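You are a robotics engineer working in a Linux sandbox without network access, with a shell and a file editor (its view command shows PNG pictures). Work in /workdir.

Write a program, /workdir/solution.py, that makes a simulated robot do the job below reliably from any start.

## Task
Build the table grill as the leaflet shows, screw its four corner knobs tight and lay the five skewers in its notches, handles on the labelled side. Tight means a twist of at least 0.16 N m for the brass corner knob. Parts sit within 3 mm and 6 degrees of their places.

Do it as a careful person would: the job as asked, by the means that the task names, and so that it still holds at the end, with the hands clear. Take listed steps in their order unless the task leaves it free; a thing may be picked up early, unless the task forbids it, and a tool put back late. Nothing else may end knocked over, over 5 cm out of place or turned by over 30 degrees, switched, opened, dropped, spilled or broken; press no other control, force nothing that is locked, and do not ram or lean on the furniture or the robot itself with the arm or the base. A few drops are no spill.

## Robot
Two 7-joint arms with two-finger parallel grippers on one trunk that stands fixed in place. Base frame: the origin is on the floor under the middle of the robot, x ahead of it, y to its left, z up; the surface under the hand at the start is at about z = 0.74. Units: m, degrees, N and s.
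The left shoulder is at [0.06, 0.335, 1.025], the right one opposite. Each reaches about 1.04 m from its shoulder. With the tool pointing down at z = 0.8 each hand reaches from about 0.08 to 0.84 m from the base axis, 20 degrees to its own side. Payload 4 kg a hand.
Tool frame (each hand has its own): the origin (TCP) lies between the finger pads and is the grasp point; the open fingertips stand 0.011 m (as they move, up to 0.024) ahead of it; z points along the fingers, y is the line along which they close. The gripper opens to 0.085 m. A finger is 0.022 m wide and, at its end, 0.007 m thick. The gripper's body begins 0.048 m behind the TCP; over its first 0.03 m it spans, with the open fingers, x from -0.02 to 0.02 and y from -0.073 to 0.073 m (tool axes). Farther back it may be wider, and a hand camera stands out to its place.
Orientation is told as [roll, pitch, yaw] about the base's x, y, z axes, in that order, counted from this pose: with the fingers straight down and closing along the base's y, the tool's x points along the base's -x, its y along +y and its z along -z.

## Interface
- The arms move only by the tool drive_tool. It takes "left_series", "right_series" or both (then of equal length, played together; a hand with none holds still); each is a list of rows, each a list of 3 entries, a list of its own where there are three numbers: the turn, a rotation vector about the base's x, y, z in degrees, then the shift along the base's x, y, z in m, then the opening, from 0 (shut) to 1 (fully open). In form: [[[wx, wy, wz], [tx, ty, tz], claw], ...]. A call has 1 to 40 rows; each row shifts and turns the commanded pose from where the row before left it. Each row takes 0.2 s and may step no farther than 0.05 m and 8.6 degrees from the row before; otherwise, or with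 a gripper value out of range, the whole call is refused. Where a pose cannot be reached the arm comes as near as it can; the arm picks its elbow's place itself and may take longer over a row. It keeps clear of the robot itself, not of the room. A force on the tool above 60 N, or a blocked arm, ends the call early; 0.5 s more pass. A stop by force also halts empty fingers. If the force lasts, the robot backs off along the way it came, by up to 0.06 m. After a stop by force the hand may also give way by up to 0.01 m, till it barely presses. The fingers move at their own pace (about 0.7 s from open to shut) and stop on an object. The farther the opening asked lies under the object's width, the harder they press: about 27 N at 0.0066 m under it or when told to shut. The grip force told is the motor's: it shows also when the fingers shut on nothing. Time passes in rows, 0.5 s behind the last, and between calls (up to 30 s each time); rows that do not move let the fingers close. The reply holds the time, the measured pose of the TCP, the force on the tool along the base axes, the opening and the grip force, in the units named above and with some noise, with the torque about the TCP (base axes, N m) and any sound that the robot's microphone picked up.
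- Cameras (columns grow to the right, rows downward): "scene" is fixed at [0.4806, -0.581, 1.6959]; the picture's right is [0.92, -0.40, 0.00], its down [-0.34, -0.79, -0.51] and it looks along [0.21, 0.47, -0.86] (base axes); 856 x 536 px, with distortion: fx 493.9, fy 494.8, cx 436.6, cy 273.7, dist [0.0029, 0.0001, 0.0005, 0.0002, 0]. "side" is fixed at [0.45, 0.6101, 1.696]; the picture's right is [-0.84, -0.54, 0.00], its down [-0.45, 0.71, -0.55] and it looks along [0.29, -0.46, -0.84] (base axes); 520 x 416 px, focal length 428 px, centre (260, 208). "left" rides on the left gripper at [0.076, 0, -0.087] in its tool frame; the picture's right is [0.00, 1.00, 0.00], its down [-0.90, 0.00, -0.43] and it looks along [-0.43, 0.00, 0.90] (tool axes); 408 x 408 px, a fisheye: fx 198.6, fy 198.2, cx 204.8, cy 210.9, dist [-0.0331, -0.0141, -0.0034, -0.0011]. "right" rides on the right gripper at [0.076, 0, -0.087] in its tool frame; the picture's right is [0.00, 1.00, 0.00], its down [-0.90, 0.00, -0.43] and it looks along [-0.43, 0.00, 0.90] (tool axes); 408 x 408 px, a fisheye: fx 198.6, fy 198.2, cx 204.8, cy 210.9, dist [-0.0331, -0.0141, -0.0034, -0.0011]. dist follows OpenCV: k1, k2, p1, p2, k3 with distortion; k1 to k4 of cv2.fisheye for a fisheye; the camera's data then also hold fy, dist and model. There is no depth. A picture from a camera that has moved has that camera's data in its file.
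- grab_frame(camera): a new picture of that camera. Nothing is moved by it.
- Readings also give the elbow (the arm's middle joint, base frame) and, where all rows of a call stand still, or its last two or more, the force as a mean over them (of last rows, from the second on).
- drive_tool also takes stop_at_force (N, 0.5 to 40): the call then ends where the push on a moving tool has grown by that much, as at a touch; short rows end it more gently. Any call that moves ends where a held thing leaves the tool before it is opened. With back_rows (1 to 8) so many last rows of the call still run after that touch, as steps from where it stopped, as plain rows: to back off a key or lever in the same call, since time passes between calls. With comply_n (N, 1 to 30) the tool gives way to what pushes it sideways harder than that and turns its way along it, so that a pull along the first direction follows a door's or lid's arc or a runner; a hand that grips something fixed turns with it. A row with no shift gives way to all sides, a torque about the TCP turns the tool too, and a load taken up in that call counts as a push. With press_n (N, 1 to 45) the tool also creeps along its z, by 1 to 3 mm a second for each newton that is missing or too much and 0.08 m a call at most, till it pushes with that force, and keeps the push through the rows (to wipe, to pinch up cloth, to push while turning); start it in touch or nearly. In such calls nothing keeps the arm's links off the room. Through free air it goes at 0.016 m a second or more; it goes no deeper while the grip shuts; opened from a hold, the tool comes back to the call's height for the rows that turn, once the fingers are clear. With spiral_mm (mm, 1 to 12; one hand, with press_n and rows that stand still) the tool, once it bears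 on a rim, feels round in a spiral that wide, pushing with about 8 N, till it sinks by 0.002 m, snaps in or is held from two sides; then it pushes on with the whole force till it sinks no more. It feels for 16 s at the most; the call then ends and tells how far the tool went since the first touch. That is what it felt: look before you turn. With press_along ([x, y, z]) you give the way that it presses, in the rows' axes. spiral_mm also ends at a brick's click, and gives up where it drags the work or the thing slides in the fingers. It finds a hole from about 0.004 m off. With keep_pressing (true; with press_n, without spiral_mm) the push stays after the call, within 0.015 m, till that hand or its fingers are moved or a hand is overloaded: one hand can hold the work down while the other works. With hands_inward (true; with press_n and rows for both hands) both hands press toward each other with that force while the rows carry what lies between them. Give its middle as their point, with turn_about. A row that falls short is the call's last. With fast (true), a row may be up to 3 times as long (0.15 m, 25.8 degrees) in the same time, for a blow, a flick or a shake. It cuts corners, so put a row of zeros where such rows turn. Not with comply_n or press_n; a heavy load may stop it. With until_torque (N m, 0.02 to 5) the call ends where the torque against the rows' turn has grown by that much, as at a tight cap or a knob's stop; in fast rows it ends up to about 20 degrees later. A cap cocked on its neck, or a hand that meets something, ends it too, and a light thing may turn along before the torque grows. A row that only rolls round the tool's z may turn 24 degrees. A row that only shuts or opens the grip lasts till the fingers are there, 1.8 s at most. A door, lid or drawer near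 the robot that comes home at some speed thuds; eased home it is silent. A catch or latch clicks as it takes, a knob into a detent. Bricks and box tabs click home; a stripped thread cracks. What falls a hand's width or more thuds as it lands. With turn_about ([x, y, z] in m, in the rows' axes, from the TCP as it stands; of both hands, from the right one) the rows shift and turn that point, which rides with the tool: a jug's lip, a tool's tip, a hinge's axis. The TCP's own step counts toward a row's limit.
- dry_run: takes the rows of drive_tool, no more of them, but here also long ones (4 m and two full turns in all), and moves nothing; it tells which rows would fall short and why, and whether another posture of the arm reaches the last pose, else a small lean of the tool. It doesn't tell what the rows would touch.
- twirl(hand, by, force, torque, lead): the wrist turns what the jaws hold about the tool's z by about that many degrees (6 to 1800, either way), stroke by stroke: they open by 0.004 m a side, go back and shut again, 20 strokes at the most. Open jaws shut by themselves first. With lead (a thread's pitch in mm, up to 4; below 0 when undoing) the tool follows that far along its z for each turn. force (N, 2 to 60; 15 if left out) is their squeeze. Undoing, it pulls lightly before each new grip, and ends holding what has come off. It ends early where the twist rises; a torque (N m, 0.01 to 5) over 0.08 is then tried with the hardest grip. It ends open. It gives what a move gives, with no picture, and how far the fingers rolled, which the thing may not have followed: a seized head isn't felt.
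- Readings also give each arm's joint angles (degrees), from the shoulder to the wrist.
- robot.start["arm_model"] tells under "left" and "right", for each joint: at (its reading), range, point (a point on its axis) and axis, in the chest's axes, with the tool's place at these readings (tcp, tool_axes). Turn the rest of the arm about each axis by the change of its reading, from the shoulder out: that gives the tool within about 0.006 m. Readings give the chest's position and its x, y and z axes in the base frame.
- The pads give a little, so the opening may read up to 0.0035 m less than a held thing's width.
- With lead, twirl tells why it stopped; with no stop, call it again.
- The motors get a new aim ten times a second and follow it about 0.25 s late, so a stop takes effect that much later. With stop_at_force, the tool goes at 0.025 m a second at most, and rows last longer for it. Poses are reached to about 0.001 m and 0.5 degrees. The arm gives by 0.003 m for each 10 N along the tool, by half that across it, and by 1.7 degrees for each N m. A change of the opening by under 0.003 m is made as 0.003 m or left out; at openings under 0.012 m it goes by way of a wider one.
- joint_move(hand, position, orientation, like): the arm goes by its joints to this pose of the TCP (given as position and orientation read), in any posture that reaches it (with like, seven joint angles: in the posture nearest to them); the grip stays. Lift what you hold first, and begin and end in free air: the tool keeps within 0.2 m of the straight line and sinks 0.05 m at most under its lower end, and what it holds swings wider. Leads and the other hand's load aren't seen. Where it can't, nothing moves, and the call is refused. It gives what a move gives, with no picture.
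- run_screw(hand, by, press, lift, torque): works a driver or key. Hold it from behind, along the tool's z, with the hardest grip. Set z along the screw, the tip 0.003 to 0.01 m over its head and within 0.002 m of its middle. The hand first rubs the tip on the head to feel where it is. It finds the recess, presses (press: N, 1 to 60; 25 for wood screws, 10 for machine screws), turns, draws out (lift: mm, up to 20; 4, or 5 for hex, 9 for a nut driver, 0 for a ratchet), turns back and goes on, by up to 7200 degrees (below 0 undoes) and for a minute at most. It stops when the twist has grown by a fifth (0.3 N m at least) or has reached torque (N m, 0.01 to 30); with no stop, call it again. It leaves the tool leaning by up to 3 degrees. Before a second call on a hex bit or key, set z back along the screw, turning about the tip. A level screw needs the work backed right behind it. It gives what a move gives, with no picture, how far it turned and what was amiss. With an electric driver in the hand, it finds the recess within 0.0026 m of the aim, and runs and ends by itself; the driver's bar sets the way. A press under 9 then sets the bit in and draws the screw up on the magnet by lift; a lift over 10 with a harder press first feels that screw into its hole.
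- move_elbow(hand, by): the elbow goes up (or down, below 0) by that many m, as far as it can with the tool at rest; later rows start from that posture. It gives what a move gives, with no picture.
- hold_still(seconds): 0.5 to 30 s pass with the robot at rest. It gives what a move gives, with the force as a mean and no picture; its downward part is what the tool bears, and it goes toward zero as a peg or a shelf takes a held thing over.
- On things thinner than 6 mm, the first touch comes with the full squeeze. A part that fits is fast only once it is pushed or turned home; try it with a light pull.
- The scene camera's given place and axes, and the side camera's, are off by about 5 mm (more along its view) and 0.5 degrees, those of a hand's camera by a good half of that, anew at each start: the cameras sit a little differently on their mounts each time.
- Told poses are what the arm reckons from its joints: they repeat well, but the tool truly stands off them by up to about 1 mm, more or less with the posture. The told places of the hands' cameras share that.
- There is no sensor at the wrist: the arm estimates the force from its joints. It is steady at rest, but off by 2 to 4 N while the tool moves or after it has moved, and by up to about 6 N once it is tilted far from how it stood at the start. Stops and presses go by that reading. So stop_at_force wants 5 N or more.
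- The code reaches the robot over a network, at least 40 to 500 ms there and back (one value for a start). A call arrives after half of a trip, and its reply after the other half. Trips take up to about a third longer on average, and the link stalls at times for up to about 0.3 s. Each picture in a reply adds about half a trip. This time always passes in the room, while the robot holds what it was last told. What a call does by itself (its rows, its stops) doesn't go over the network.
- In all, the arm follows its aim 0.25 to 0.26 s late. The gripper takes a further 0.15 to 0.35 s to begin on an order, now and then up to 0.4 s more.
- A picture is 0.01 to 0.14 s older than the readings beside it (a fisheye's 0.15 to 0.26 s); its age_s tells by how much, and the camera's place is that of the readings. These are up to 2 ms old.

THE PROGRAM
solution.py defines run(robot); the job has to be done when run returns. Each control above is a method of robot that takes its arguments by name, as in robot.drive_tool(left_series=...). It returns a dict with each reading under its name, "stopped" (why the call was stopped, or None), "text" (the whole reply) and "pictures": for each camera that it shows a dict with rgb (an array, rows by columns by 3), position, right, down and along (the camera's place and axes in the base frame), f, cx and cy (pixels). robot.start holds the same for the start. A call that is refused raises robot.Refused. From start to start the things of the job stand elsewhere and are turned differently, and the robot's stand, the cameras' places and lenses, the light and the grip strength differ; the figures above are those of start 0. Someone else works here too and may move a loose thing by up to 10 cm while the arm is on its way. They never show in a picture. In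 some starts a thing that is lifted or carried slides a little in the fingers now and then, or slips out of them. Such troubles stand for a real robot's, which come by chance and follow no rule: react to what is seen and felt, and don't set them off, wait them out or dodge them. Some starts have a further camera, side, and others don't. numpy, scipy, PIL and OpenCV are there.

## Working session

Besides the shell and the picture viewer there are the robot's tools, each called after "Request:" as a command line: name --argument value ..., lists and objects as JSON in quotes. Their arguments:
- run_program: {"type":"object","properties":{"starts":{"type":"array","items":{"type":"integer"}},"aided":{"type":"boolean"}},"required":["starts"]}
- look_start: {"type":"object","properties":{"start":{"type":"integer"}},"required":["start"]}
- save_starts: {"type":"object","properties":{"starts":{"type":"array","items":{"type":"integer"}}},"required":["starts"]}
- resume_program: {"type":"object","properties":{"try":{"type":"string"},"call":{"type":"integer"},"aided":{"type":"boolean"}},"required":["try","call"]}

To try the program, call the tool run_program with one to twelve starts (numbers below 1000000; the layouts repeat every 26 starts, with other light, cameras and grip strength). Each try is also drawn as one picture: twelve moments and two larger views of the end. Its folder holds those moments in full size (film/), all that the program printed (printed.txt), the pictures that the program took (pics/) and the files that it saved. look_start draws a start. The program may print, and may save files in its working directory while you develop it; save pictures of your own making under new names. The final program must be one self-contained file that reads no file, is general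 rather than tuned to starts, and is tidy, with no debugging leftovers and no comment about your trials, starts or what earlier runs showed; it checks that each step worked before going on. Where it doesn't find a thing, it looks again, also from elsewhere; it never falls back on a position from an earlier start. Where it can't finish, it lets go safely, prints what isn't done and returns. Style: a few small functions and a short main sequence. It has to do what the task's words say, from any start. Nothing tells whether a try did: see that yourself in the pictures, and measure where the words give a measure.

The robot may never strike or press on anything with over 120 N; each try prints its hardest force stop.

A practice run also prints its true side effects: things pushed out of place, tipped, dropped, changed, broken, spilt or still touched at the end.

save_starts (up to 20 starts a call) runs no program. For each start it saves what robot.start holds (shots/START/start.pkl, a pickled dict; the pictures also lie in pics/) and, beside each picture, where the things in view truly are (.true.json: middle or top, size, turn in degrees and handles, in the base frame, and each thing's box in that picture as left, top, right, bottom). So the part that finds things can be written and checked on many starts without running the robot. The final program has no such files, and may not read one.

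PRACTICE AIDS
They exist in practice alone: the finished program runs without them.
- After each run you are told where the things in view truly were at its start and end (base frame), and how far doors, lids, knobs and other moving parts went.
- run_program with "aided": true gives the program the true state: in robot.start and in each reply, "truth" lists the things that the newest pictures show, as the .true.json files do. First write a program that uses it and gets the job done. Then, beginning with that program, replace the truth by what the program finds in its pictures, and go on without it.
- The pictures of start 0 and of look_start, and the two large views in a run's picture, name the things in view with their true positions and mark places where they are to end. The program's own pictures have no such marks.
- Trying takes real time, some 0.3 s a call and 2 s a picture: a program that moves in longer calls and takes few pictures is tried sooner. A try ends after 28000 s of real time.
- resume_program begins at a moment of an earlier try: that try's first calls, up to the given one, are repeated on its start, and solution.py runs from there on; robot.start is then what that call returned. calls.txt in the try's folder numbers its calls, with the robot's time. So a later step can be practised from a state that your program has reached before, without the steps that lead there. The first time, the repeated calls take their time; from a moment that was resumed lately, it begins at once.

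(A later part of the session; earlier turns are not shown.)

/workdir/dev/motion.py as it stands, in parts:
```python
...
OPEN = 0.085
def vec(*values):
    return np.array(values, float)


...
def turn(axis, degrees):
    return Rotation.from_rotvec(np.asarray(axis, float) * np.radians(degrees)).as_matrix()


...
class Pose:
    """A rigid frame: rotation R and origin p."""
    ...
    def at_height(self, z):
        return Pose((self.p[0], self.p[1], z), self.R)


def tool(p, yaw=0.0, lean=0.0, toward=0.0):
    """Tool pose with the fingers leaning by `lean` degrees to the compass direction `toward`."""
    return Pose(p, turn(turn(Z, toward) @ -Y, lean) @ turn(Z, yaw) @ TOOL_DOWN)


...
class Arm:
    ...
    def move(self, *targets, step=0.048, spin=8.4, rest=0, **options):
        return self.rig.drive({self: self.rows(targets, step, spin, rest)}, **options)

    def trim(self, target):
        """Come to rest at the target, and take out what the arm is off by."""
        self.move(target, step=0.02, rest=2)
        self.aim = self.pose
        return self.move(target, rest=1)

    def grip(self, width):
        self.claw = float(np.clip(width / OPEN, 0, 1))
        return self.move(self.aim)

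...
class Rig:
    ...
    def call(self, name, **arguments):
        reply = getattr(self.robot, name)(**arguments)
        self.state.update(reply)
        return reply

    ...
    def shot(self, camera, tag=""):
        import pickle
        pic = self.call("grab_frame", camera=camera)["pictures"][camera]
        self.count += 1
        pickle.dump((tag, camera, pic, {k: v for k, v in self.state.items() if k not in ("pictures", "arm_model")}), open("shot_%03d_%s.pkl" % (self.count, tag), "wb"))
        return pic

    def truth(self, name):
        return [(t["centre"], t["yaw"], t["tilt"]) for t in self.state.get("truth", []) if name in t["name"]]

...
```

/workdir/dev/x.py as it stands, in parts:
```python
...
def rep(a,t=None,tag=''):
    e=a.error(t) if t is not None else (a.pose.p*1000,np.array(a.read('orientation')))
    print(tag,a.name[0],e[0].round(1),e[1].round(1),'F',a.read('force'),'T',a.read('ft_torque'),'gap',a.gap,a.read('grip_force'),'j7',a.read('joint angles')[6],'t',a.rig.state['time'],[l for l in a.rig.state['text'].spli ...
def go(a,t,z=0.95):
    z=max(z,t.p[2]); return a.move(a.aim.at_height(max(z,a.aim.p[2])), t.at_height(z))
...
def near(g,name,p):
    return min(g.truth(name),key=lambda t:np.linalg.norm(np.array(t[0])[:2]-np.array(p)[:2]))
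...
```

```bash
cd /workdir; cat tmp/cal.py; cat dev/vw.py; cat tmp/t.py
```

```text
import sys,pickle; sys.path.insert(0,'dev'); import vw
exec(open('dev/motion.py').read()); exec(open('dev/hand.py').read())
from scipy.ndimage import map_coordinates, gaussian_filter
np.set_printoptions(precision=3,suppress=True,linewidth=200)
MOUNT=Pose((0.0763,0,-0.0866),np.array([[0,1,0],[-0.9028,0,-0.43],[-0.43,0,0.9028]]).T)
def small(t): return Pose(np.array(t[:3])/1000,turn(t[3:6],1))
def cam(pic): return Pose(pic['position'],np.array([pic['right'],pic['down'],pic['along']]).T)
def proj(pic,C,P):
    p=dict(pic); p.update(position=C.p,right=C.R[:,0],down=C.R[:,1],along=C.R[:,2]); return vw.project(p,P)
def inside(B,P): return ((P[:,None]>B[None,:,0])&(P[:,None]<B[None,:,1])).all(-1).any(-1)
def edges(B,step):
    out=[]
    for i,(lo,hi) in enumerate(B):
        for a in range(3):
            b,c=(a+1)%3,(a+2)%3; n=max(2,int((hi-lo)[a]/step))
            for sb in (0,1):
                for sc in (0,1):
                    for t in (np.arange(n)+1)/(n+1):
                        u=np.zeros(3); u[a],u[b],u[c]=t,sb,sc; out.append((i,a,*u))
    E=np.array(out); idx=E[:,0].astype(int); ax=E[:,1].astype(int); U=E[:,2:]
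    P=B[idx,0]+U*(B[idx,1]-B[idx,0]); I=np.eye(3)
    cnt=sum(inside(B,P+1e-4*(s*I[(ax+1)%3]+t*I[(ax+2)%3])).astype(int) for s in(-1,1) for t in(-1,1))
    k=cnt%2==1
    return idx[k],ax[k],U[k],cnt[k]
def hidden(B,P,eye):
    d=eye-P; d=d/np.linalg.norm(d,axis=1,keepdims=True); d[np.abs(d)<1e-9]=1e-9
    t=(B[None]+np.array([1e-5,-1e-5])[:,None]-P[:,None,None])/d[:,None,None]
    t0=t.min(2).max(-1); t1=t.max(2).min(-1)
    return ((t1>t0)&(t1>0)).any(1)
def handmask(pic,gap):
    m=np.zeros((408,408),np.uint8); cv2.circle(m,(205,211),194,1,-1)
    Bl=hand_balls(gap); Bl=Bl[(Bl[:,0]<0.04)&(Bl[:,2]>-0.11)]
    uv=proj(pic,MOUNT,Bl[:,:3]); d=np.linalg.norm(Bl[:,:3]-MOUNT.p,axis=1)
    for (u,v),r,dd in zip(uv,Bl[:,3],d): cv2.circle(m,(int(u),int(v)),int(230*r/dd+9),0,-1)
    return m
def calibrate(model,dims,free,shots,pose,step=0.003,rounds=(5,4,3,2.5,2,1.5,1.5,1.5),eye0=None,posesig=None,chan=None,occl=None,jit=0.4):
    pics=[vw.load(*s) for s in shots]; keys=list(free); nd=len(keys)
    cams=sorted({p[1] for p in pics}); th=np.zeros(nd+6*len(cams)+6+6*len(pics))
    sig=np.r_[[2.]*nd,[3,3,3,.3,.3,.3]*len(cams),posesig or [1e-3]*6,[jit,jit,jit,jit/5,jit/5,jit/5]*len(pics)]
    if eye0:
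        for i,c in enumerate(cams): th[nd+6*i:nd+6*i+6]=eye0[c]; sig[nd+6*i:nd+6*i+6]/=30
    th0=th.copy()
    def boxes(th):
        d=dict(dims); d.update({k:dims[k]+th[i] for i,k in enumerate(keys)}); return np.sort(np.array(model(d),float)/1000,axis=1)
    def camof(j,th):
        i=nd+6*cams.index(pics[j][1]); o=nd+6*len(cams)+6+6*j
        return cam(pics[j][2])@small(th[i:i+6])@small(th[o:o+6])
    def poseof(th): o=nd+6*len(cams); return pose@small(th[o:o+6])
    idx,ax,U,cnt=edges(boxes(th),step)
    def pts(th): B=boxes(th); return B[idx,0]+U*(B[idx,1]-B[idx,0])
    imgs=[(chan or (lambda a:a.mean(2)))(p[2]['rgb'].astype(float)) for p in pics]
    for rng in rounds:
        A=[];r=[];W=[]; P=pts(th); T=poseof(th); dP=[pts(th+np.eye(len(th))[i]*0.05) for i in range(nd)]; dbg=[]
        for j,(tag,cn,pic,st) in enumerate(pics):
            C=camof(j,th); uv=proj(pic,C,T@P); m=handmask(pic,st[cn+'_finger_gap'])
            q=np.clip(uv.round().astype(int),0,407); k=(m[q[:,1],q[:,0]]>0)&~hidden(boxes(th),P,T.inv()@C.p)
            if occl is not None: k&=~hidden(occl,T@P,C.p)
            uv=uv[k]; t=proj(pic,C,T@(P[k]+1e-4*np.eye(3)[ax[k]]))-uv; t=unit(t); n=t[:,::-1]*[1,-1]
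            s=np.arange(-rng-2,rng+2.01,0.25)
            g=0
            for al in (-1,0,1):
                x=uv[:,None]+s[None,:,None]*n[:,None]+al*t[:,None]
                g=g+map_coordinates(imgs[j],[x[...,1],x[...,0]],order=3)/3
            gs=(g[:,4:]-g[:,:-4]); g=np.abs(gs); s=s[2:-2]
            pk=(g[:,1:-1]>g[:,2:])&(g[:,1:-1]>=g[:,:-2]); sc=np.sqrt(g[:,1:-1])*pk*np.exp(-0.5*(s[1:-1]/(rng*0.6))**2)
            b=sc.argmax(1)+1; ar=np.arange(len(b)); g0,g1,g2=g[ar,b-1],g[ar,b],g[ar,b+1]
            off=s[b]+0.25*np.clip(0.5*(g0-g2)/(g0-2*g1+g2-1e-9),-1,1); w=np.minimum(g1/15,1)**2*(sc.max(1)>0)
            J=np.zeros((len(uv),len(th)))
            for i in range(len(th)):
                o=nd+6*len(cams)+6
                if i>=o and not o+6*j<=i<o+6*j+6: continue
                t2=th.copy(); t2[i]+=0.05
                J[:,i]=((proj(pic,camof(j,t2),poseof(t2)@(dP[i] if i<nd else P)[k])-uv)*n).sum(1)/0.05
            A.append(J); r.append(off); W.append(w); dbg.append((uv,n,off,w,np.sign(gs[ar,b])))
        A,r,W=np.vstack(A),np.concatenate(r),np.concatenate(W); d=np.zeros(len(th))
        for _ in range(5):
            w=W/(1+((r-A@d)/(rng/4))**2)/0.8**2
            H=A.T@(A*w[:,None])+np.diag(sig**-2.); d=np.linalg.solve(H,A.T@(w*r)-(th-th0)/sig**2)
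        th+=d
    sd=np.sqrt(np.diag(np.linalg.inv(H)))
    print('rms',np.sqrt((w*r*r).sum()/w.sum()),'polarity bias',(w*r*np.concatenate([x[4] for x in dbg])).sum()/w.sum())
    print({k:(round(float(dims[k]+th[i]),2),round(float(sd[i]),2)) for i,k in enumerate(keys)})
    for i,c in enumerate(cams): print(c,th[nd+6*i:nd+6*i+6])
    print('pose',th[nd+6*len(cams):][:6]); print(th[nd+6*len(cams)+6:].reshape(-1,6).std(0))
    ims=[]
    for (tag,cn,pic,st),(uv,n,off,w,_) in zip(pics,dbg):
        im=cv2.resize(np.ascontiguousarray(pic['rgb'][:,:,::-1]),None,fx=3,fy=3,interpolation=cv2.INTER_CUBIC)
        for p,o in zip(uv,off): cv2.circle(im,tuple(((p+0.5)*3-0.5).round().astype(int).tolist()),1,(0,255,0) if abs(o)<0.7 else (0,0,255),-1)
        ims.append(im[:900])
    return ims
def pan(d):
    B=[]
    for sx in (1,-1):
        B.append([(sx*d['ix'],-d['oy'],d['z0']),(sx*d['ox'],d['oy'],d['zr'])])
        B.append([(sx*d['lx'],-d['iy'],d['z0']),(sx*d['ix'],d['iy'],d['zl'])])
        B.append([(-d['ox'],sx*d['iy'],d['z0']),(d['ox'],sx*d['oy'],d['zr'])])
        for sy in (1,-1):
            s=np.array([sx,sy,1]); a,b,h,w,l=d['a'],d['b'],d['h'],d['w'],d['l']
            for lo,hi in (((a-h,b-h,0),(a+h,b+h,d['zt'])),((a-h,b-l,d['zr']),(a-w,b-h,d['zt'])),((a+w,b-l,d['zr']),(a+h,b-h,d['zt'])),((a-l,b-h,d['zr']),(a-h,b-w,d['zt'])),((a-l,b+w,d['zr']),(a-h,b+h,d['zt']))):
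                B.append([s*lo,s*hi])
    B.append([(-d['ix'],-d['rb'],d['z0']),(d['ix'],d['rb'],d['zb'])])
    B.append([(-d['ix'],-d['iy'],d['z0']),(d['ix'],d['iy'],d['zf'])])
    return B
if __name__=='__main__':
    dims=dict(ix=61,ox=69,oy=134,iy=120,z0=20,zr=40,lx=54,zl=34,a=65,b=130,h=4.5,w=1.7,l=11,zt=109,rb=2,zb=40,zf=23)
    shots=[(5,i) for i in range(1,13)]+[(7,i) for i in range(10,15)]
    ims=calibrate(pan,dims,dims,shots,Pose((0.705,0.035,0.74)))
    cv2.imwrite('tmp/v.png',vw.tile([ims[i] for i in (2,5,8,11)],2))
import pickle, glob, sys, numpy as np, cv2
def load(run, n):
    return pickle.load(open(glob.glob(f'/workdir/runs/{run:03d}*/shot_{n:03d}_*.pkl')[0],'rb'))
def project(pic, P):
    P=np.asarray(P,float); M=np.array([pic['right'],pic['down'],pic['along']],float)
    q=(P-pic['position'])@M.T
    r=np.hypot(q[...,0],q[...,1])+1e-12
    d=pic.get('dist',[0,0,0,0,0]); fy=pic.get('fy',pic['f'])
    if pic.get('model')=='fisheye':
        t=np.arctan2(r,q[...,2]); t2=t*t
        s=t*(1+t2*(d[0]+t2*(d[1]+t2*(d[2]+t2*d[3]))))/r
        x,y=q[...,0]*s,q[...,1]*s
    else:
        x,y=q[...,0]/q[...,2],q[...,1]/q[...,2]; r2=x*x+y*y
        k=1+r2*(d[0]+r2*(d[1]+r2*d[4]))
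        x,y=x*k+2*d[2]*x*y+d[3]*(r2+2*x*x), y*k+d[2]*(r2+2*y*y)+2*d[3]*x*y
    return np.stack([pic['cx']+pic['f']*x,pic['cy']+fy*y],-1)
def plane(pic, c, u, v, w, h, res, grid=None):
    """resample on plane through c, image right=u, image down=v"""
    a=(np.arange(int(w/res))-(int(w/res)-1)/2)*res; b=(np.arange(int(h/res))-(int(h/res)-1)/2)*res
    P=np.array(c)+a[None,:,None]*np.array(u,float)+b[:,None,None]*np.array(v,float)
    m=project(pic,P).astype(np.float32)
    im=cv2.remap(np.ascontiguousarray(pic['rgb'][:,:,::-1]),m[...,0],m[...,1],cv2.INTER_CUBIC)
    if grid:
        for k in range(-50,51):
            x=int(round(k*grid/res+(im.shape[1]-1)/2)); y=int(round(k*grid/res+(im.shape[0]-1)/2))
            col=(0,255,0) if k==0 else (255,255,0)
            for l in range(-50,51):
                yy=int(round(l*grid/res+(im.shape[0]-1)/2))
                cv2.circle(im,(x,yy),1,(0,255,0) if (k==0 or l==0) else (255,255,0),-1)
    return im
def top(pic,c,w,h,res,grid=None):
    return plane(pic,c,(0,-1,0),(-1,0,0),w,h,res,grid)
def tile(ims,cols):
    H=max(i.shape[0] for i in ims); W=max(i.shape[1] for i in ims)
    ims=[cv2.copyMakeBorder(i,0,H-i.shape[0],0,W-i.shape[1],0) for i in ims]
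    while len(ims)%cols: ims.append(np.zeros((H,W,3),np.uint8))
    return np.vstack([np.hstack(ims[i:i+cols]) for i in range(0,len(ims),cols)])
def raw(run,ns,scale=2,cols=2,out='/workdir/tmp/v.png'):
    ims=[]
    for n in ns:
        tag,cam,pic,st=load(run,n)
        im=cv2.resize(np.ascontiguousarray(pic['rgb'][:,:,::-1]),None,fx=scale,fy=scale,interpolation=cv2.INTER_CUBIC)
        cv2.putText(im,f'{n} {tag}',(5,20),0,0.7,(0,255,255),2); ims.append(im)
    cv2.imwrite(out,tile(ims,cols))
if __name__=='__main__':
    raw(int(sys.argv[1]),[int(a) for a in sys.argv[2].split(',')],float(sys.argv[3]) if len(sys.argv)>3 else 2,int(sys.argv[4]) if len(sys.argv)>4 else 2, sys.argv[5] if len(sys.argv)>5 else '/workdir/tmp/v.png')
def ray(pic,uv):
    uv=np.asarray(uv,float); M=np.array([pic['right'],pic['down'],pic['along']],float)
    x=(uv[...,0]-pic['cx'])/pic['f']; y=(uv[...,1]-pic['cy'])/pic.get('fy',pic['f'])
    if pic.get('model')=='fisheye':
        d=pic['dist']; r=np.hypot(x,y)+1e-12; t=r.copy()
        for _ in range(12):
            t2=t*t; t=r/(1+t2*(d[0]+t2*(d[1]+t2*(d[2]+t2*d[3]))))
        q=np.stack([x/r*np.sin(t),y/r*np.sin(t),np.cos(t)],-1)
    else:
        q=np.stack([x,y,np.ones_like(x)],-1); q/=np.linalg.norm(q,axis=-1,keepdims=True)
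    return q@M
def tri(obs):
    A=np.zeros((3,3)); b=np.zeros(3)
    for pic,uv in obs:
        d=ray(pic,uv); Q=np.eye(3)-np.outer(d,d); A+=Q; b+=Q@pic['position']
    return np.linalg.solve(A,b)
import json,glob
for s in range(26):
    seen={}
    for c in ('scene','side','left','right'):
        try: d=json.load(open(f'shots/{s}/pics/000_{c}.true.json'))
        except: continue
        for t in d['things']:
            seen[(t['name'],tuple(t['centre']))]=t
    print('---',s, len(seen))
    by={}
    for (n,c),t in sorted(seen.items()):
        by.setdefault(n,[]).append('(%d %d %d|%d %d)'%(c[0]*1000,c[1]*1000,c[2]*1000,t['yaw'],t['tilt']))
    for n in by: print('  ',n.split()[-2][:4],n.split()[-1],' '.join(by[n]))
```

```bash
cd /workdir; python3 tmp/t.py | cut -c1-220
```

```text
--- 0 16
   corn knob (492 -363 752|-129 0) (540 -207 752|-166 0) (542 -335 752|-87 0) (877 -113 752|-56 0)
   char grate (620 429 754|28 0) (928 384 754|109 0)
   dark skewer (656 -418 745|-70 2) (700 -309 760|-90 0) (700 -265 760|-90 0) (700 -221 760|-90 0) (700 -177 760|-90 0)
   end wall (546 -60 761|114 36) (562 93 761|-115 36)
   gril wall (670 245 778|0 0) (670 297 778|0 0)
   gril pan (705 35 801|-90 0)
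--- 1 16
   corn knob (515 -343 752|164 0) (565 -490 752|97 0) (581 -166 752|-54 0) (586 -106 752|-139 0)
   char grate (591 380 754|-10 0) (751 370 754|-163 0)
   dark skewer (700 -359 760|-90 0) (700 -315 760|-90 0) (700 -271 760|-90 0) (700 -227 760|-90 0) (763 -480 745|128 2)
   end wall (525 -186 747|86 59) (541 65 778|-90 1)
   gril wall (670 195 778|0 0) (670 247 778|0 0)
   gril pan (705 -15 801|-90 0)
--- 2 16
   corn knob (542 -269 752|176 0) (561 -527 752|-172 0) (597 13 752|146 0) (713 -575 752|-4 0)
   char grate (600 364 754|173 0) (761 347 754|-106 0)
   dark skewer (491 -149 745|6 2) (700 -409 760|-90 0) (700 -365 760|-90 0) (719 -454 760|95 0) (749 -244 745|-6 90)
   end wall (541 -145 778|-90 1) (541 15 778|-90 1)
   gril wall (670 145 778|0 0) (670 197 778|0 0)
   gril pan (705 -65 801|-90 0)
--- 3 16
   corn knob (515 80 752|131 0) (552 -392 752|104 0) (562 -28 752|58 0) (564 -275 752|-153 0)
   char grate (618 591 754|-160 0) (914 480 754|-8 0)
   dark skewer (700 -209 760|-90 0) (700 -165 760|-90 0) (700 -121 760|-90 0) (724 -331 745|-66 2) (758 -62 758|86 8)
   end wall (535 228 761|109 36) (566 80 761|-100 36)
   gril wall (670 345 778|0 0) (670 397 778|0 0)
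   gril pan (705 135 801|-90 0)
--- 4 16
   corn knob (536 -257 752|6 0) (649 -406 752|110 0) (737 -129 752|79 0) (878 -290 752|-9 0)
   char grate (583 407 754|95 0) (921 434 754|-91 0)
   dark skewer (700 -353 760|-90 0) (700 -309 760|-90 0) (700 -265 760|-90 0) (700 -221 760|-90 0) (700 -177 760|-90 0)
   end wall (541 -45 778|-90 1) (552 82 761|142 36)
   gril wall (670 245 778|0 0) (670 297 778|0 0)
   gril pan (705 35 801|-90 0)
--- 5 16
   corn knob (511 -340 752|157 0) (519 -74 752|-13 0) (530 -129 752|53 0) (587 -65 752|-2 0)
   char grate (647 430 754|-66 0) (837 453 754|-1 0)
   dark skewer (647 -426 745|-86 2) (700 -265 760|-90 0) (700 -221 760|-90 0) (700 -177 760|-90 0) (726 -338 760|108 0)
   end wall (515 269 747|88 59) (544 51 761|77 36)
   gril wall (670 297 778|0 0) (672 245 778|0 0)
   gril pan (705 35 801|-90 0)
--- 6 16
   corn knob (517 -312 752|-109 0) (535 -245 752|51 0) (546 -373 752|139 0) (652 -509 752|-42 0)
   char grate (647 358 754|15 0) (923 339 754|160 0)
   dark skewer (676 -447 745|-91 2) (700 -403 760|-90 0) (700 -359 760|-90 0) (700 -315 760|-90 0) (828 -70 745|174 2)
   end wall (541 65 778|-90 1) (549 -117 751|-89 76)
   gril wall (670 195 778|0 0) (670 247 778|0 0)
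   gril pan (705 -15 801|-90 0)
--- 7 16
   corn knob (581 -289 752|-123 0) (605 -459 752|-110 0) (679 -459 752|-40 0) (836 -538 752|-64 0)
   char grate (607 421 754|-153 0) (830 354 754|45 0)
   dark skewer (750 -403 760|-90 0) (750 -359 760|-90 0) (750 -315 760|-90 0) (750 -271 760|-90 0) (750 -227 760|-90 0)
   end wall (610 -134 751|88 75) (610 108 761|82 36)
   gril wall (720 195 778|0 0) (720 247 778|0 0)
   gril pan (755 -15 801|-90 0)
--- 8 15
   corn knob (511 -309 752|21 0) (543 -150 752|-63 0) (547 -394 752|57 0) (685 -421 752|48 0)
   char grate (597 444 754|53 0) (908 381 754|26 0)
   dark skewer (700 -353 760|-90 0) (700 -221 760|-90 0) (700 -177 760|-90 0) (703 -141 745|92 2) (740 -295 760|83 0)
   end wall (541 115 778|-90 1) (555 -50 761|-94 36)
   gril wall (670 245 778|0 0) (670 297 778|0 0)
--- 9 16
   corn knob (509 -202 752|27 0) (523 -345 752|-53 0) (538 -420 752|-179 0) (601 130 752|168 0)
   char grate (549 471 754|-169 0) (845 469 754|131 0)
   dark skewer (700 -221 760|-90 0) (700 -177 760|-90 0) (705 -433 745|-65 2) (754 -134 745|-90 2) (779 -301 761|-74 10)
   end wall (541 -45 778|-90 1) (541 115 778|-90 1)
   gril wall (670 245 778|0 0) (670 297 778|0 0)
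   gril pan (705 35 801|-90 0)
--- 10 16
   corn knob (570 -246 752|-16 0) (587 -498 752|108 0) (588 -311 752|37 0) (787 -229 752|-108 0)
   char grate (659 425 754|69 0) (949 323 754|77 0)
   dark skewer (739 -501 747|69 1) (750 -409 760|-90 0) (750 -365 760|-90 0) (750 -321 760|-90 0) (750 -277 760|-90 0)
   end wall (579 24 761|120 36) (591 -145 778|-90 1)
   gril wall (720 145 778|0 0) (720 197 778|0 0)
   gril pan (755 -65 801|-90 0)
--- 11 16
   corn knob (579 -454 752|129 0) (595 -136 752|-173 0) (718 -514 752|-179 0) (808 -463 752|154 0)
   char grate (608 396 754|178 0) (903 420 754|80 0)
   dark skewer (677 -201 745|92 2) (700 -403 760|-90 0) (700 -359 760|-90 0) (700 -315 760|-90 0) (700 -271 760|-90 0)
   end wall (541 -95 778|-90 1) (541 65 778|-90 1)
   gril wall (670 195 778|0 0) (670 247 778|0 0)
   gril pan (705 -15 801|-90 0)
--- 12 16
   corn knob (596 58 752|-33 0) (601 -22 752|-137 0) (613 -435 752|-96 0) (695 -425 752|168 0)
   char grate (581 393 754|-173 0) (844 418 754|138 0)
   dark skewer (700 -353 760|-90 0) (700 -309 760|-90 0) (700 -265 760|-90 0) (700 -221 760|-90 0) (700 -177 760|-90 0)
   end wall (505 -91 747|-91 59) (538 141 761|0 36)
   gril wall (670 245 778|0 0) (670 297 778|0 0)
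   gril pan (705 35 801|-90 0)
--- 13 16
   corn knob (495 -101 752|-156 0) (506 -428 752|134 0) (542 -263 752|35 0) (554 55 752|31 0)
   char grate (571 443 754|84 0) (878 479 754|86 0)
   dark skewer (700 -353 760|-90 0) (700 -309 760|-90 0) (700 -265 760|-90 0) (748 -435 745|-106 2) (754 -164 759|-105 6)
   end wall (541 -45 778|-90 1) (553 200 747|4 59)
   gril wall (670 245 778|0 0) (670 297 778|0 0)
   gril pan (705 35 801|-90 0)
--- 14 16
   corn knob (516 35 752|0 0) (633 -339 752|-91 0) (643 -41 752|-175 0) (807 -344 752|136 0)
   char grate (674 611 754|-115 0) (925 508 754|98 0)
   dark skewer (700 -253 760|-90 0) (700 -209 760|-90 0) (700 -165 760|-90 0) (700 -121 760|-90 0) (700 -77 760|-90 0)
   end wall (556 62 761|-86 36) (561 200 761|-81 36)
   gril wall (670 345 778|0 0) (670 397 778|0 0)
   gril pan (705 135 801|-90 0)
--- 15 16
   corn knob (530 -310 752|39 0) (531 -17 752|-170 0) (611 -311 752|114 0) (699 -343 752|148 0)
   char grate (608 607 754|-95 0) (859 561 754|-116 0)
   dark skewer (700 -253 760|-90 0) (700 -209 760|-90 0) (700 -165 760|-90 0) (700 -121 760|-90 0) (821 112 745|-11 2)
   end wall (531 251 761|-16 36) (559 109 751|94 74)
   gril wall (670 345 778|0 0) (670 397 778|0 0)
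   gril pan (705 135 801|-90 0)
--- 16 16
   corn knob (521 -226 752|-23 0) (523 -55 752|-87 0) (593 -8 752|162 0) (715 -36 752|-108 0)
   char grate (579 544 754|160 0) (843 540 754|-179 0)
   dark skewer (700 -253 760|-90 0) (700 -121 760|-90 0) (717 -343 745|93 2) (765 -193 760|84 0) (833 112 745|7 2)
   end wall (514 296 747|93 59) (549 91 752|-101 73)
   gril wall (670 397 778|0 0) (672 345 778|0 0)
   gril pan (705 135 801|-90 0)
--- 17 16
   corn knob (514 112 752|46 0) (634 -347 752|-56 0) (706 -27 752|-4 0) (816 77 752|-65 0)
   char grate (590 502 754|45 0) (833 532 754|100 0)
   dark skewer (700 -253 760|-90 0) (700 -209 760|-90 0) (700 -165 760|-90 0) (700 -121 760|-90 0) (700 -77 760|-90 0)
   end wall (543 234 761|85 36) (555 19 761|-124 36)
   gril wall (670 345 778|0 0) (670 397 778|0 0)
   gril pan (705 135 801|-90 0)
--- 18 16
   corn knob (515 -346 752|-160 0) (545 -261 752|159 0) (578 -21 752|54 0) (596 -136 752|-127 0)
   char grate (617 429 754|48 0) (910 294 754|-38 0)
   dark skewer (633 -468 745|87 2) (700 -403 760|-90 0) (700 -359 760|-90 0) (700 -271 760|-90 0) (826 50 745|-170 2)
   end wall (506 113 747|-91 59) (557 -165 751|83 63)
   gril wall (670 195 778|0 0) (670 247 778|0 0)
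   gril pan (705 -15 801|-90 0)
--- 19 16
   corn knob (495 -84 752|18 0) (525 -26 752|-92 0) (606 -470 752|-13 0) (763 -478 752|-113 0)
   char grate (574 471 754|157 0) (868 391 754|-25 0)
   dark skewer (700 -403 760|-90 0) (700 -359 760|-90 0) (700 -315 760|-90 0) (700 -271 760|-90 0) (823 -91 745|11 2)
   end wall (538 99 761|-20 36) (687 -206 759|-2 39)
   gril wall (670 195 778|0 0) (670 247 778|0 0)
   gril pan (705 -15 801|-90 0)
--- 20 16
   corn knob (516 -165 752|125 0) (542 -486 752|-73 0) (598 8 752|24 0) (616 150 752|-174 0)
   char grate (616 380 754|-141 0) (814 398 754|-93 0)
   dark skewer (700 -403 760|-90 0) (700 -359 760|-90 0) (700 -315 760|-90 0) (774 -471 745|75 2) (829 -84 745|-165 2)
   end wall (498 19 747|-84 59) (571 -169 748|-90 60)
   gril wall (670 195 778|0 0) (670 247 778|0 0)
   gril pan (705 -15 801|-90 0)
--- 21 16
   corn knob (541 -142 752|-61 0) (544 -218 752|-108 0) (558 -442 752|-68 0) (601 -101 752|111 0)
   char grate (574 399 754|-71 0) (740 436 754|-86 0)
   dark skewer (700 -443 745|-55 2) (700 -309 760|-90 0) (700 -265 760|-90 0) (700 -221 760|-90 0) (700 -177 760|-90 0)
   end wall (549 -54 761|79 36) (553 86 761|-155 36)
   gril wall (670 245 778|0 0) (670 297 778|0 0)
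   gril pan (705 35 801|-90 0)
--- 22 16
   corn knob (530 -317 752|5 0) (538 -169 752|-115 0) (599 16 752|21 0) (819 2 752|81 0)
   char grate (596 429 754|63 0) (870 442 754|92 0)
   dark skewer (700 -309 760|-90 0) (700 -177 760|-90 0) (724 -437 745|-64 2) (756 -146 745|88 2) (773 -243 760|95 0)
   end wall (509 55 747|-78 59) (551 -76 761|156 36)
   gril wall (670 245 778|0 0) (670 297 778|0 0)
   gril pan (705 35 801|-90 0)
--- 23 16
   corn knob (523 -300 752|-95 0) (523 -252 752|-63 0) (530 -189 752|165 0) (676 -502 752|-20 0)
   char grate (557 499 754|-36 0) (753 436 754|176 0)
   dark skewer (655 -126 745|89 2) (692 -398 745|-94 2) (700 -265 760|-90 0) (700 -221 760|-90 0) (700 -177 760|-90 0)
   end wall (507 9 747|-98 59) (547 143 761|-13 36)
   gril wall (670 245 778|0 0) (670 297 778|0 0)
   gril pan (705 35 801|-90 0)
--- 24 16
   corn knob (548 -75 752|55 0) (580 -270 752|-95 0) (589 -374 752|135 0) (590 -427 752|-136 0)
   char grate (648 372 754|-74 0) (837 346 754|-175 0)
   dark skewer (701 -176 745|-88 2) (749 -501 745|-51 2) (750 -359 760|-90 0) (750 -315 760|-90 0) (750 -227 760|-90 0)
   end wall (537 42 747|-104 59) (654 -37 747|93 59)
   gril wall (720 195 778|0 0) (720 247 778|0 0)
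   gril pan (755 -15 801|-90 0)
--- 25 16
   corn knob (542 -284 752|34 0) (618 -287 752|83 0) (717 -365 752|63 0) (793 -355 752|-21 0)
   char grate (560 522 754|-61 0) (823 537 754|113 0)
   dark skewer (700 -253 760|-90 0) (700 -209 760|-90 0) (700 -165 760|-90 0) (700 -121 760|-90 0) (726 -49 745|-89 2)
   end wall (541 55 778|-90 1) (561 201 751|90 76)
   gril wall (670 345 778|0 0) (670 397 778|0 0)
   gril pan (705 135 801|-90 0)
```

View /workdir/start0/pics/000_scene.png

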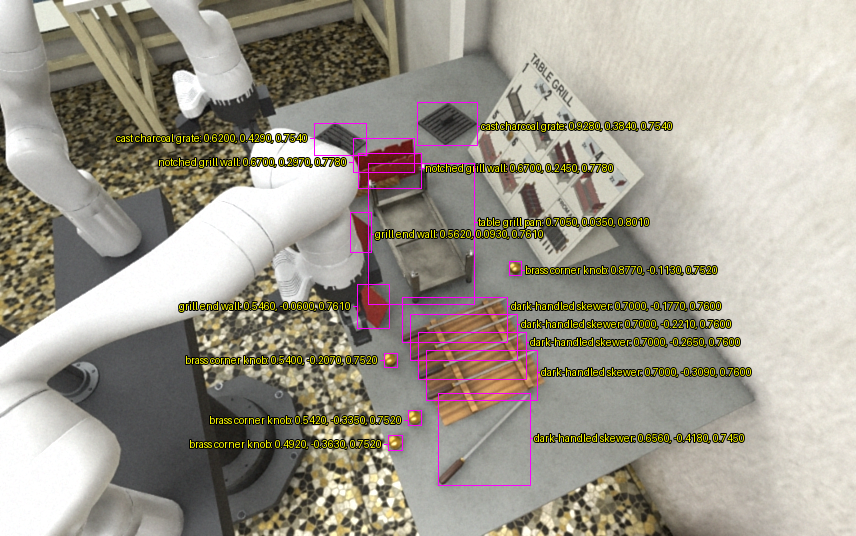

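```bash
cd /workdir; tail -5 runs/013_start7/calls.txt; ls runs/013_start7; cat runs/013_start7/printed.txt | tail -30
```

```text
88 162.3 s drive_tool
89 163.9 s drive_tool
90 165.6 s drive_tool
91 167.4 s drive_tool
92 167.7 s grab_frame
calls.txt
film
film.png
pics
printed.txt
shot_001_parked.pkl
shot_002_pulled.pkl
shot_003_lw.pkl
shot_004_lwheld.pkl
solution.py
[ 0.0327 -0.0002  0.0855] [-0.1725  0.003  -0.985 ]
down r [-0.5 -1.  -3.9] [1.  0.3 0.2] F [0.9, 2.3, 4.8] T [-0.55, 0.05, 0.14] gap 0.0021 31.4 j7 63.8 t 113.6 []
arc r [-31.5  -0.1  31.7] [0.2 0.  0.1] F [-1.0, 0.1, 1.8] T [-0.09, 0.01, 0.17] gap 0.03 1.3 j7 66.1 t 118.6 []
([0.565, -0.373, 0.747], 86.0, 59)
 l [ 0.8 -0.3  0. ] [-0.1 -0.  -0.4] F [-0.3, 1.1, 1.5] T [-0.16, 0.01, 0.1] gap 0.0399 0.1 j7 50.9 t 131.0 []
 r [ 1.   0.3 -0.6] [ 0.3  0.2 -0.1] F [1.2, 0.1, -1.2] T [0.24, 0.22, 0.15] gap 0.0399 0.1 j7 59.8 t 131.0 []
grip l [ 0.1 -0.2 -0.6] [-0.1  0.2  0.2] F [2.0, 1.6, 2.2] T [-0.28, -0.07, -0.15] gap 0.0156 36.9 j7 51.4 t 134.1 []
grip r [ 0.6  0.2 -0.8] [ 0.3  0.3 -0.2] F [2.3, 0.0, -0.8] T [0.22, 0.13, 0.34] gap 0.0156 37.0 j7 59.9 t 134.1 []
lift l [ 1.1 -0.2  4.6] [-0.1  0.   0.2] F [3.6, 0.1, -4.6] T [-0.32, -0.24, 0.04] gap 0.0156 36.6 j7 51.4 t 135.4 []
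lift r [1.  0.2 4.2] [ 0.3  0.2 -0.2] F [4.1, 0.2, -6.0] T [0.16, 0.08, 0.26] gap 0.0156 36.8 j7 59.9 t 135.4 []
pull l [ 1.  -0.6  3.7] [-0.1  0.   0.1] F [3.4, -0.1, -5.6] T [0.08, 0.15, -0.01] gap 0.0156 37.0 j7 46.1 t 137.3 []
pull r [ 0.7 -0.2  3.5] [ 0.2  0.3 -0.2] F [5.5, 3.2, -7.1] T [0.12, -0.03, 0.18] gap 0.0156 37.0 j7 55.8 t 137.3 []
pull l [ 0.8 -0.7  3.1] [0. 0. 0.] F [1.1, -0.7, -7.2] T [0.19, 0.13, -0.02] gap 0.0156 36.9 j7 41.0 t 139.2 []
pull r [ 0.1 -0.   2.9] [ 0.2  0.4 -0.3] F [4.9, 1.1, -4.4] T [0.31, 0.07, 0.35] gap 0.0156 36.5 j7 52.9 t 139.2 []
pull l [-5.8 -0.4  2.5] [0.2 1.1 0.1] F [13.3, -4.2, -10.6] T [0.15, -0.19, -0.09] gap 0.0156 36.9 j7 38.3 t 140.8 []
pull r [-5.1  0.1  2.6] [ 0.1  1.1 -0.1] F [13.6, 3.2, -6.1] T [0.14, -0.36, 0.11] gap 0.0156 36.7 j7 50.8 t 140.8 []
pull l [-13.1  -0.7  -0.3] [ 0.4  3.3 -0.2] F [22.8, -3.7, -11.2] T [0.09, -1.29, 0.02] gap 0.0201 36.5 j7 33.2 t 142.6 []
pull r [-12.6   0.7   0.7] [-0.3  3.2  0.1] F [25.1, 2.8, -8.8] T [0.26, -1.22, 0.28] gap 0.0201 36.5 j7 47.5 t 142.6 []
[([0.685, -0.016, 0.801], -91.0, 0)]
grip l [ 1.  -0.1  1.2] [ 0.2  0.  -0. ] F [-0.8, 0.4, 0.6] T [-0.12, 0.02, 0.04] gap 0.0021 31.2 j7 -48.6 t 163.9 []
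hold [-0.0092  0.0001  0.0754]
[([0.72, 0.195, 0.919], 0.0, 0), ([0.72, 0.247, 0.778], 0.0, 0)]
 l [1.2 0.  0.1] [ 0.  -0.2 -0.1] F [-0.8, 0.2, -2.9] T [-0.03, -0.15, -0.12] gap 0.0021 31.3 j7 -38.9 t 167.4 []
```

```bash
cd /workdir; cat > dev/e10.py <<'EOF'
def say(g,tag): print('>>',tag,g.state['time'],g.state['stopped'],'|',' / '.join(l for l in g.state['text'].split('\n') if not l.startswith(('left','right_j','right j','chest','right_el','time'))) [:900])
def run(robot):
    g=Rig(robot); L,R=g.left,g.right
    P=Pose((0.685,-0.016,0.74),turn(Z,-1))
    k=vec(0.581,-0.289,0.74); t=tool(k+0.026*Z,-150)
    R.claw=0.045/OPEN; go(R,t,0.9); R.move(t+0.03*Z); R.trim(t); R.grip(0.015); rep(R,t,'grip'); hold=t.p-k
    R.move(t+0.14*Z,rest=2); g.shot('right','held')
    s=P@vec(-0.065,-0.13,0.122); t=tool(s+hold+0.006*Z,-150)
    go(R,t,0.92); R.trim(t); g.shot('right','over'); print(near(g,'knob',s))
    R.move(t-0.004*Z,step=0.004)
    g.call('drive_tool',right_series=[[[0,0,0],[0,0,0],R.claw]]*3,press_n=5,spiral_mm=3); say(g,'spiral'); R.aim=R.pose
    g.shot('right','on'); print(near(g,'knob',s))
    for i in range(4):
        g.call('twirl',hand='right',by=360,force=15,torque=0.2,lead=1.0); say(g,'twirl'); g.shot('right','tw%d'%i); print(near(g,'knob',s))
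EOF
cat dev/motion.py dev/hand.py dev/x.py dev/e10.py > solution.py
```

```text
(no output)
```

Request:
resume_program --try "013_start7" --call 92 --aided true

```text
start 7: the program ran to its end; ended at 212 s after 22 calls; force stops 0; side effects: mg end1 on the floor; mg wall0 is still touched; mg pan is still touched; picture: runs/014_start7/film.png
truly, at the start (base frame, m): notched grill wall middle [0.72, 0.195, 0.778], turned 0.0 degrees; grill end wall middle [0.61, 0.108, 0.761], turned 82.0 degrees; cast charcoal grate middle [0.607, 0.421, 0.754], turned -153.0 degrees; notched grill wall middle [0.72, 0.247, 0.778], turned 0.0 degrees; grill end wall middle [0.61, -0.134, 0.751], turned 88.0 degrees; cast charcoal grate middle [0.83, 0.354, 0.754], turned 45.0 degrees; dark-handled skewer middle [0.75, -0.227, 0.76], turned -90.0 degrees; dark-handled skewer middle [0.75, -0.271, 0.76], turned -90.0 degrees; dark-handled skewer middle [0.75, -0.315, 0.76], turned -90.0 degrees; dark-handled skewer middle [0.75, -0.359, 0.76], turned -90.0 degrees; dark-handled skewer middle [0.75, -0.403, 0.76], turned -90.0 degrees; brass corner knob middle [0.836, -0.538, 0.752], turned -64.0 degrees; brass corner knob middle [0.605, -0.459, 0.752], turned -110.0 degrees; brass corner knob middle [0.679, -0.459, 0.752], turned -40.0 degrees; brass corner knob middle [0.581, -0.289, 0.752], turned -123.0 degrees; table grill pan middle [0.755, -0.015, 0.801], turned -90.0 degrees
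truly, at the end (base frame, m): notched grill wall middle [0.72, 0.195, 0.918], turned 0.0 degrees; grill end wall middle [0.638, 0.466, 0.758], turned -180.0 degrees; cast charcoal grate middle [0.609, 0.422, 0.754], turned -151.0 degrees; notched grill wall middle [0.72, 0.247, 0.778], turned 0.0 degrees; grill end wall middle [0.127, -0.831, 0.007], turned 162.0 degrees; cast charcoal grate middle [0.663, -0.078, 0.789], turned 89.0 degrees; dark-handled skewer middle [0.75, -0.227, 0.76], turned -90.0 degrees; dark-handled skewer middle [0.75, -0.271, 0.76], turned -90.0 degrees; dark-handled skewer middle [0.75, -0.315, 0.76], turned -90.0 degrees; dark-handled skewer middle [0.75, -0.359, 0.76], turned -90.0 degrees; dark-handled skewer middle [0.75, -0.403, 0.76], turned -90.0 degrees; brass corner knob middle [0.836, -0.538, 0.752], turned -64.0 degrees; brass corner knob middle [0.605, -0.459, 0.752], turned -110.0 degrees; brass corner knob middle [0.679, -0.459, 0.752], turned -40.0 degrees; brass corner knob middle [0.569, -0.213, 0.752], turned -172.0 degrees; table grill pan middle [0.665, -0.016, 0.802], turned -91.0 degrees
grip r [-0.7 -0.4  0. ] [0.1 0.2 0.3] F [0.4, -0.2, 0.2] T [0.0, 0.03, 0.12] gap 0.0237 36.5 j7 7.3 t 178.2 []
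STOP stopped in row 5 (right hand): the held thing left the tool; the commanded pose is now the measured one []
([0.569, -0.213, 0.752], -172.0, 90)
>> spiral 200.1 None | right_position: [0.6239, -0.1394, 0.8135] / right_orientation: [-1.3, -1.7, -150.4] / right_force: [1.7, 1.7, 0.2] / right_mean force: [0.65, 0.35, 1.8] / right_ft_torque: [-0.1, -0.08, 0.19] / right_finger_gap: 0.0156 / right_grip_force: 0.0 / the right tool went since the first touch: [0.0055, 0.005, -0.063]
([0.569, -0.213, 0.752], -172.0, 90)
>> twirl 203.2 the jaws are shut, and hold nothing | right_position: [0.6225, -0.1349, 0.813] / right_orientation: [-0.6, -1.6, -150.7] / right_force: [1.3, 2.3, 0.3] / right_mean force: [0.63, 3.11, -0.38] / right_ft_torque: [0.03, 0.01, 0.0] / right_finger_gap: 0.0 / right_grip_force: 30.0 / fingers rolled: 0.0 / strokes: 0 / stopped: the jaws are shut, and hold nothing
([0.569, -0.213, 0.752], -172.0, 90)
>> twirl 206.0 the jaws are shut, and hold nothing | right_position: [0.6226, -0.1349, 0.813] / right_orientation: [-0.7, -1.6, -150.7] / right_force: [0.7, 0.2, 0.7] / right_mean force: [0.72, 0.65, 0.59] / right_ft_torque: [0.13, 0.0, 0.02] / right_finger_gap: 0.0 / right_grip_force: 30.1 / fingers rolled: 0.0 / strokes: 0 / stopped: the jaws are shut, and hold nothing
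([0.569, -0.213, 0.752], -172.0, 90)
>> twirl 208.8 the jaws are shut, and hold nothing | right_position: [0.6226, -0.1349, 0.813] / right_orientation: [-0.7, -1.6, -150.7] / right_force: [0.6, 0.3, 0.5] / right_mean force: [0.67, 0.22, 0.52] / right_ft_torque: [0.09, -0.02, 0.03] / right_finger_gap: 0.0 / right_grip_force: 29.9 / fingers rolled: 0.0 / strokes: 0 / stopped: the jaws are shut, and hold nothing
([0.569, -0.213, 0.752], -172.0, 90)
>> twirl 211.6 the jaws are shut, and hold nothing | right_position: [0.6226, -0.1349, 0.813] / right_orientation: [-0.7, -1.6, -150.7] / right_force: [0.7, 0.2, 0.6] / right_mean force: [0.7, 0.17, 0.52] / right_ft_torque: [0.12, 0.0, 0.04] / right_finger_gap: 0.0 / right_grip_force: 29.6 / fingers rolled: 0.0 / strokes: 0 / stopped: the jaws are shut, and hold nothing
([0.569, -0.213, 0.752], -172.0, 90)
```

View /workdir/runs/014_start7/film.png

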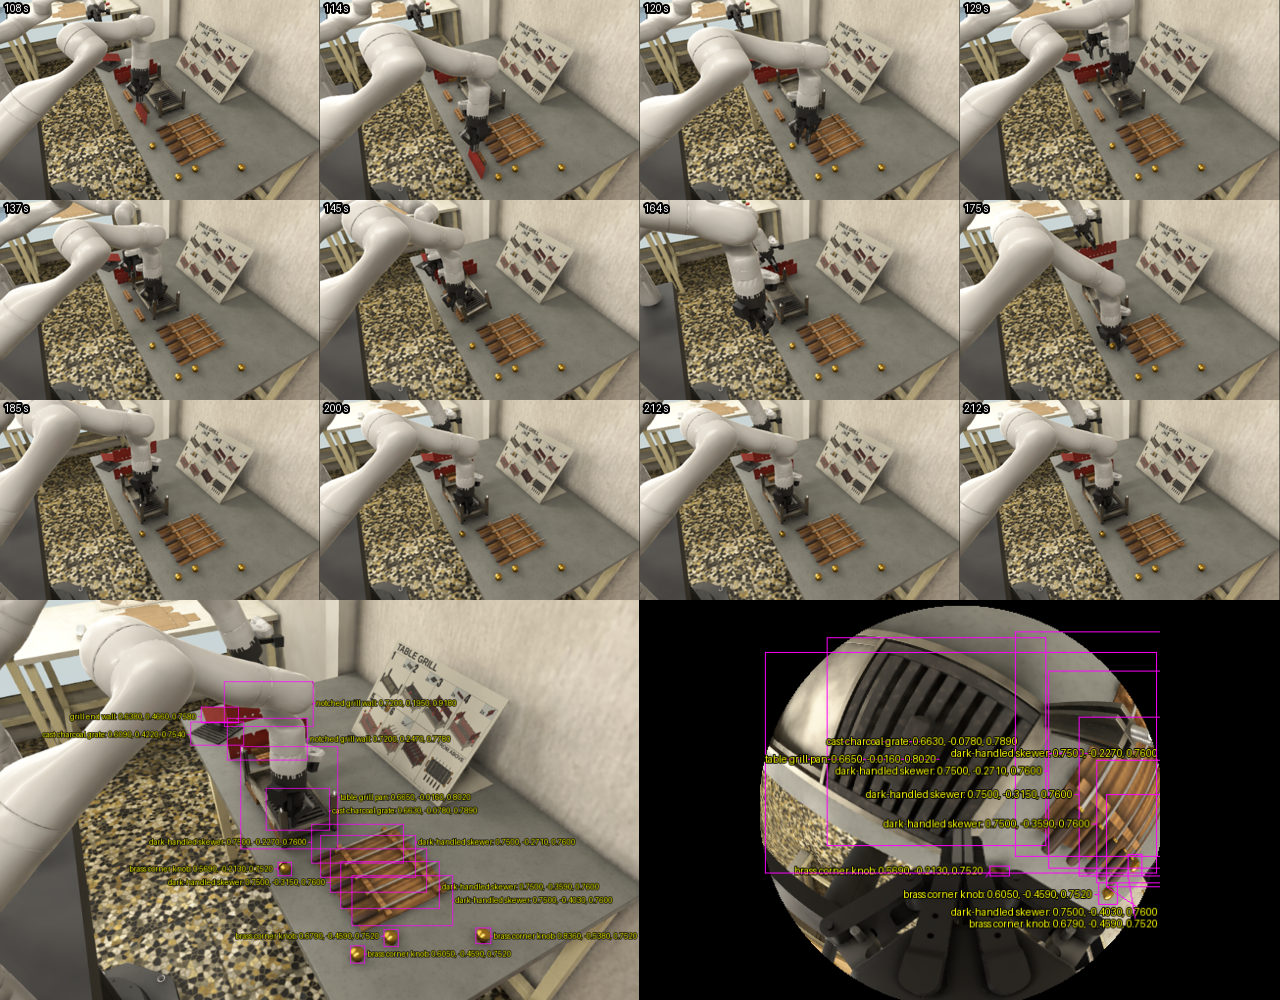

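```bash
cd /workdir; python3 dev/vw.py 14 1,2,3 1.3 3; sed -n 90,120p runs/014_start7/calls.txt
```

```text
90 165.8 s drive_tool
91 167.6 s drive_tool
92 167.9 s grab_frame
93 170.9 s drive_tool
94 172.4 s drive_tool
95 174.8 s drive_tool
96 176.1 s drive_tool
97 178.2 s drive_tool
98 179.6 s drive_tool
99 179.9 s grab_frame
100 181.8 s drive_tool
101 183.5 s drive_tool
102 184.8 s drive_tool
103 185.1 s grab_frame
104 186.5 s drive_tool
105 200.1 s drive_tool
106 200.3 s grab_frame
107 203.2 s twirl
108 203.5 s grab_frame
109 206.0 s twirl
110 206.3 s grab_frame
111 208.8 s twirl
112 209.1 s grab_frame
113 211.6 s twirl
114 211.9 s grab_frame
```

View /workdir/tmp/v.png

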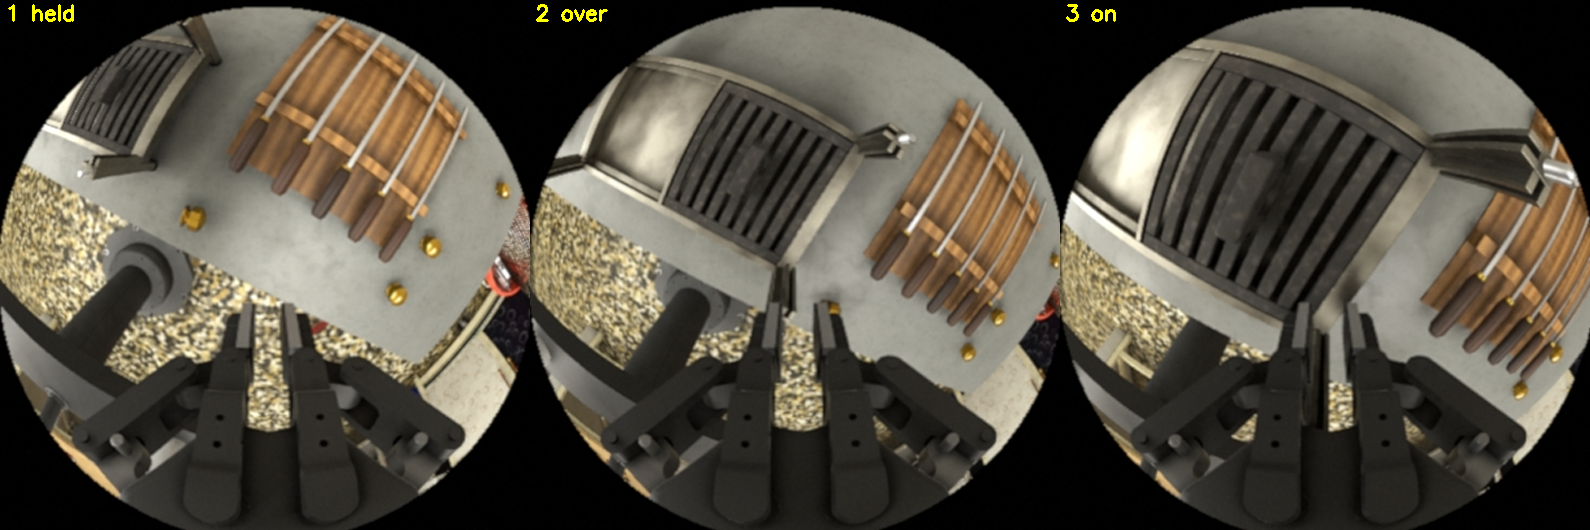

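```bash
cd /workdir
cat > dev/e10.py <<'EOF'
import time
def say(g,tag): print('>>',tag,g.state['time'],g.state['stopped'],'|',' / '.join(l.replace('right_','') for l in g.state['text'].split('\n') if not l.startswith(('left','right_j','right j','chest','right_el','time'))) [:900])
def fetch(g,R,k,yaw,lean):
    t=tool(k+0.006*Z,yaw,lean,0); t=t-0.022*t.R[:,2]
    R.claw=0.045/OPEN; go(R,t,0.9); R.move(t+0.03*Z,rest=2); g.shot('right','knob'); R.trim(t); R.grip(0.015); rep(R,t,'grip')
    ok=R.move(t+0.13*Z,rest=2); g.shot('right','held')
    return t-k if ok and R.gap>0.02 else None
def run(robot):
    g=Rig(robot); L,R=g.left,g.right; print('wall clock',time.time())
    L.move(tool((0.45,0.35,1.05),120)); R.move(tool((0.45,-0.35,1.05),-120)); g.shot('scene','all')
    P=Pose(g.truth('pan')[0][0]).at_height(0.74)
    ks=sorted([vec(*t[0][:2],0.74) for t in g.truth('knob')],key=lambda k:-k[1])
    ks=[k for k in ks if np.hypot(k[0]-0.06,k[1]+0.335)<0.7]
    for post,lean in (((-0.065,-0.13),0),((0.065,-0.13),15)):
        hold=None
        while hold is None and ks: hold=fetch(g,R,ks.pop(0),-180,lean)
        s=P@vec(*post,0.122); t=hold+s+0.005*Z
        go(R,t,0.90); R.trim(t); g.shot('right','over'); print(near(g,'knob',s))
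        R.move(t-0.003*Z,step=0.004)
        g.call('drive_tool',right_series=[[[0,0,0],[0,0,0],R.claw]]*3,press_n=5,press_along=[0,0,-1],spiral_mm=3); say(g,'spiral'); R.aim=R.pose
        g.shot('right','on'); print(near(g,'knob',s))
        for i in range(4):
            g.call('twirl',hand='right',by=360,force=15,torque=0.2,lead=1.0); say(g,'twirl'); g.shot('right','tw%d'%i); print(near(g,'knob',s))
        R.aim=R.pose; R.claw=0.045/OPEN; R.move(R.aim); R.move(R.aim+0.05*Z-0.02*X,rest=2); g.shot('right','done')
    print('wall clock',time.time())
EOF
cat dev/motion.py dev/hand.py dev/x.py dev/e10.py > solution.py
```

```text
(no output)
```

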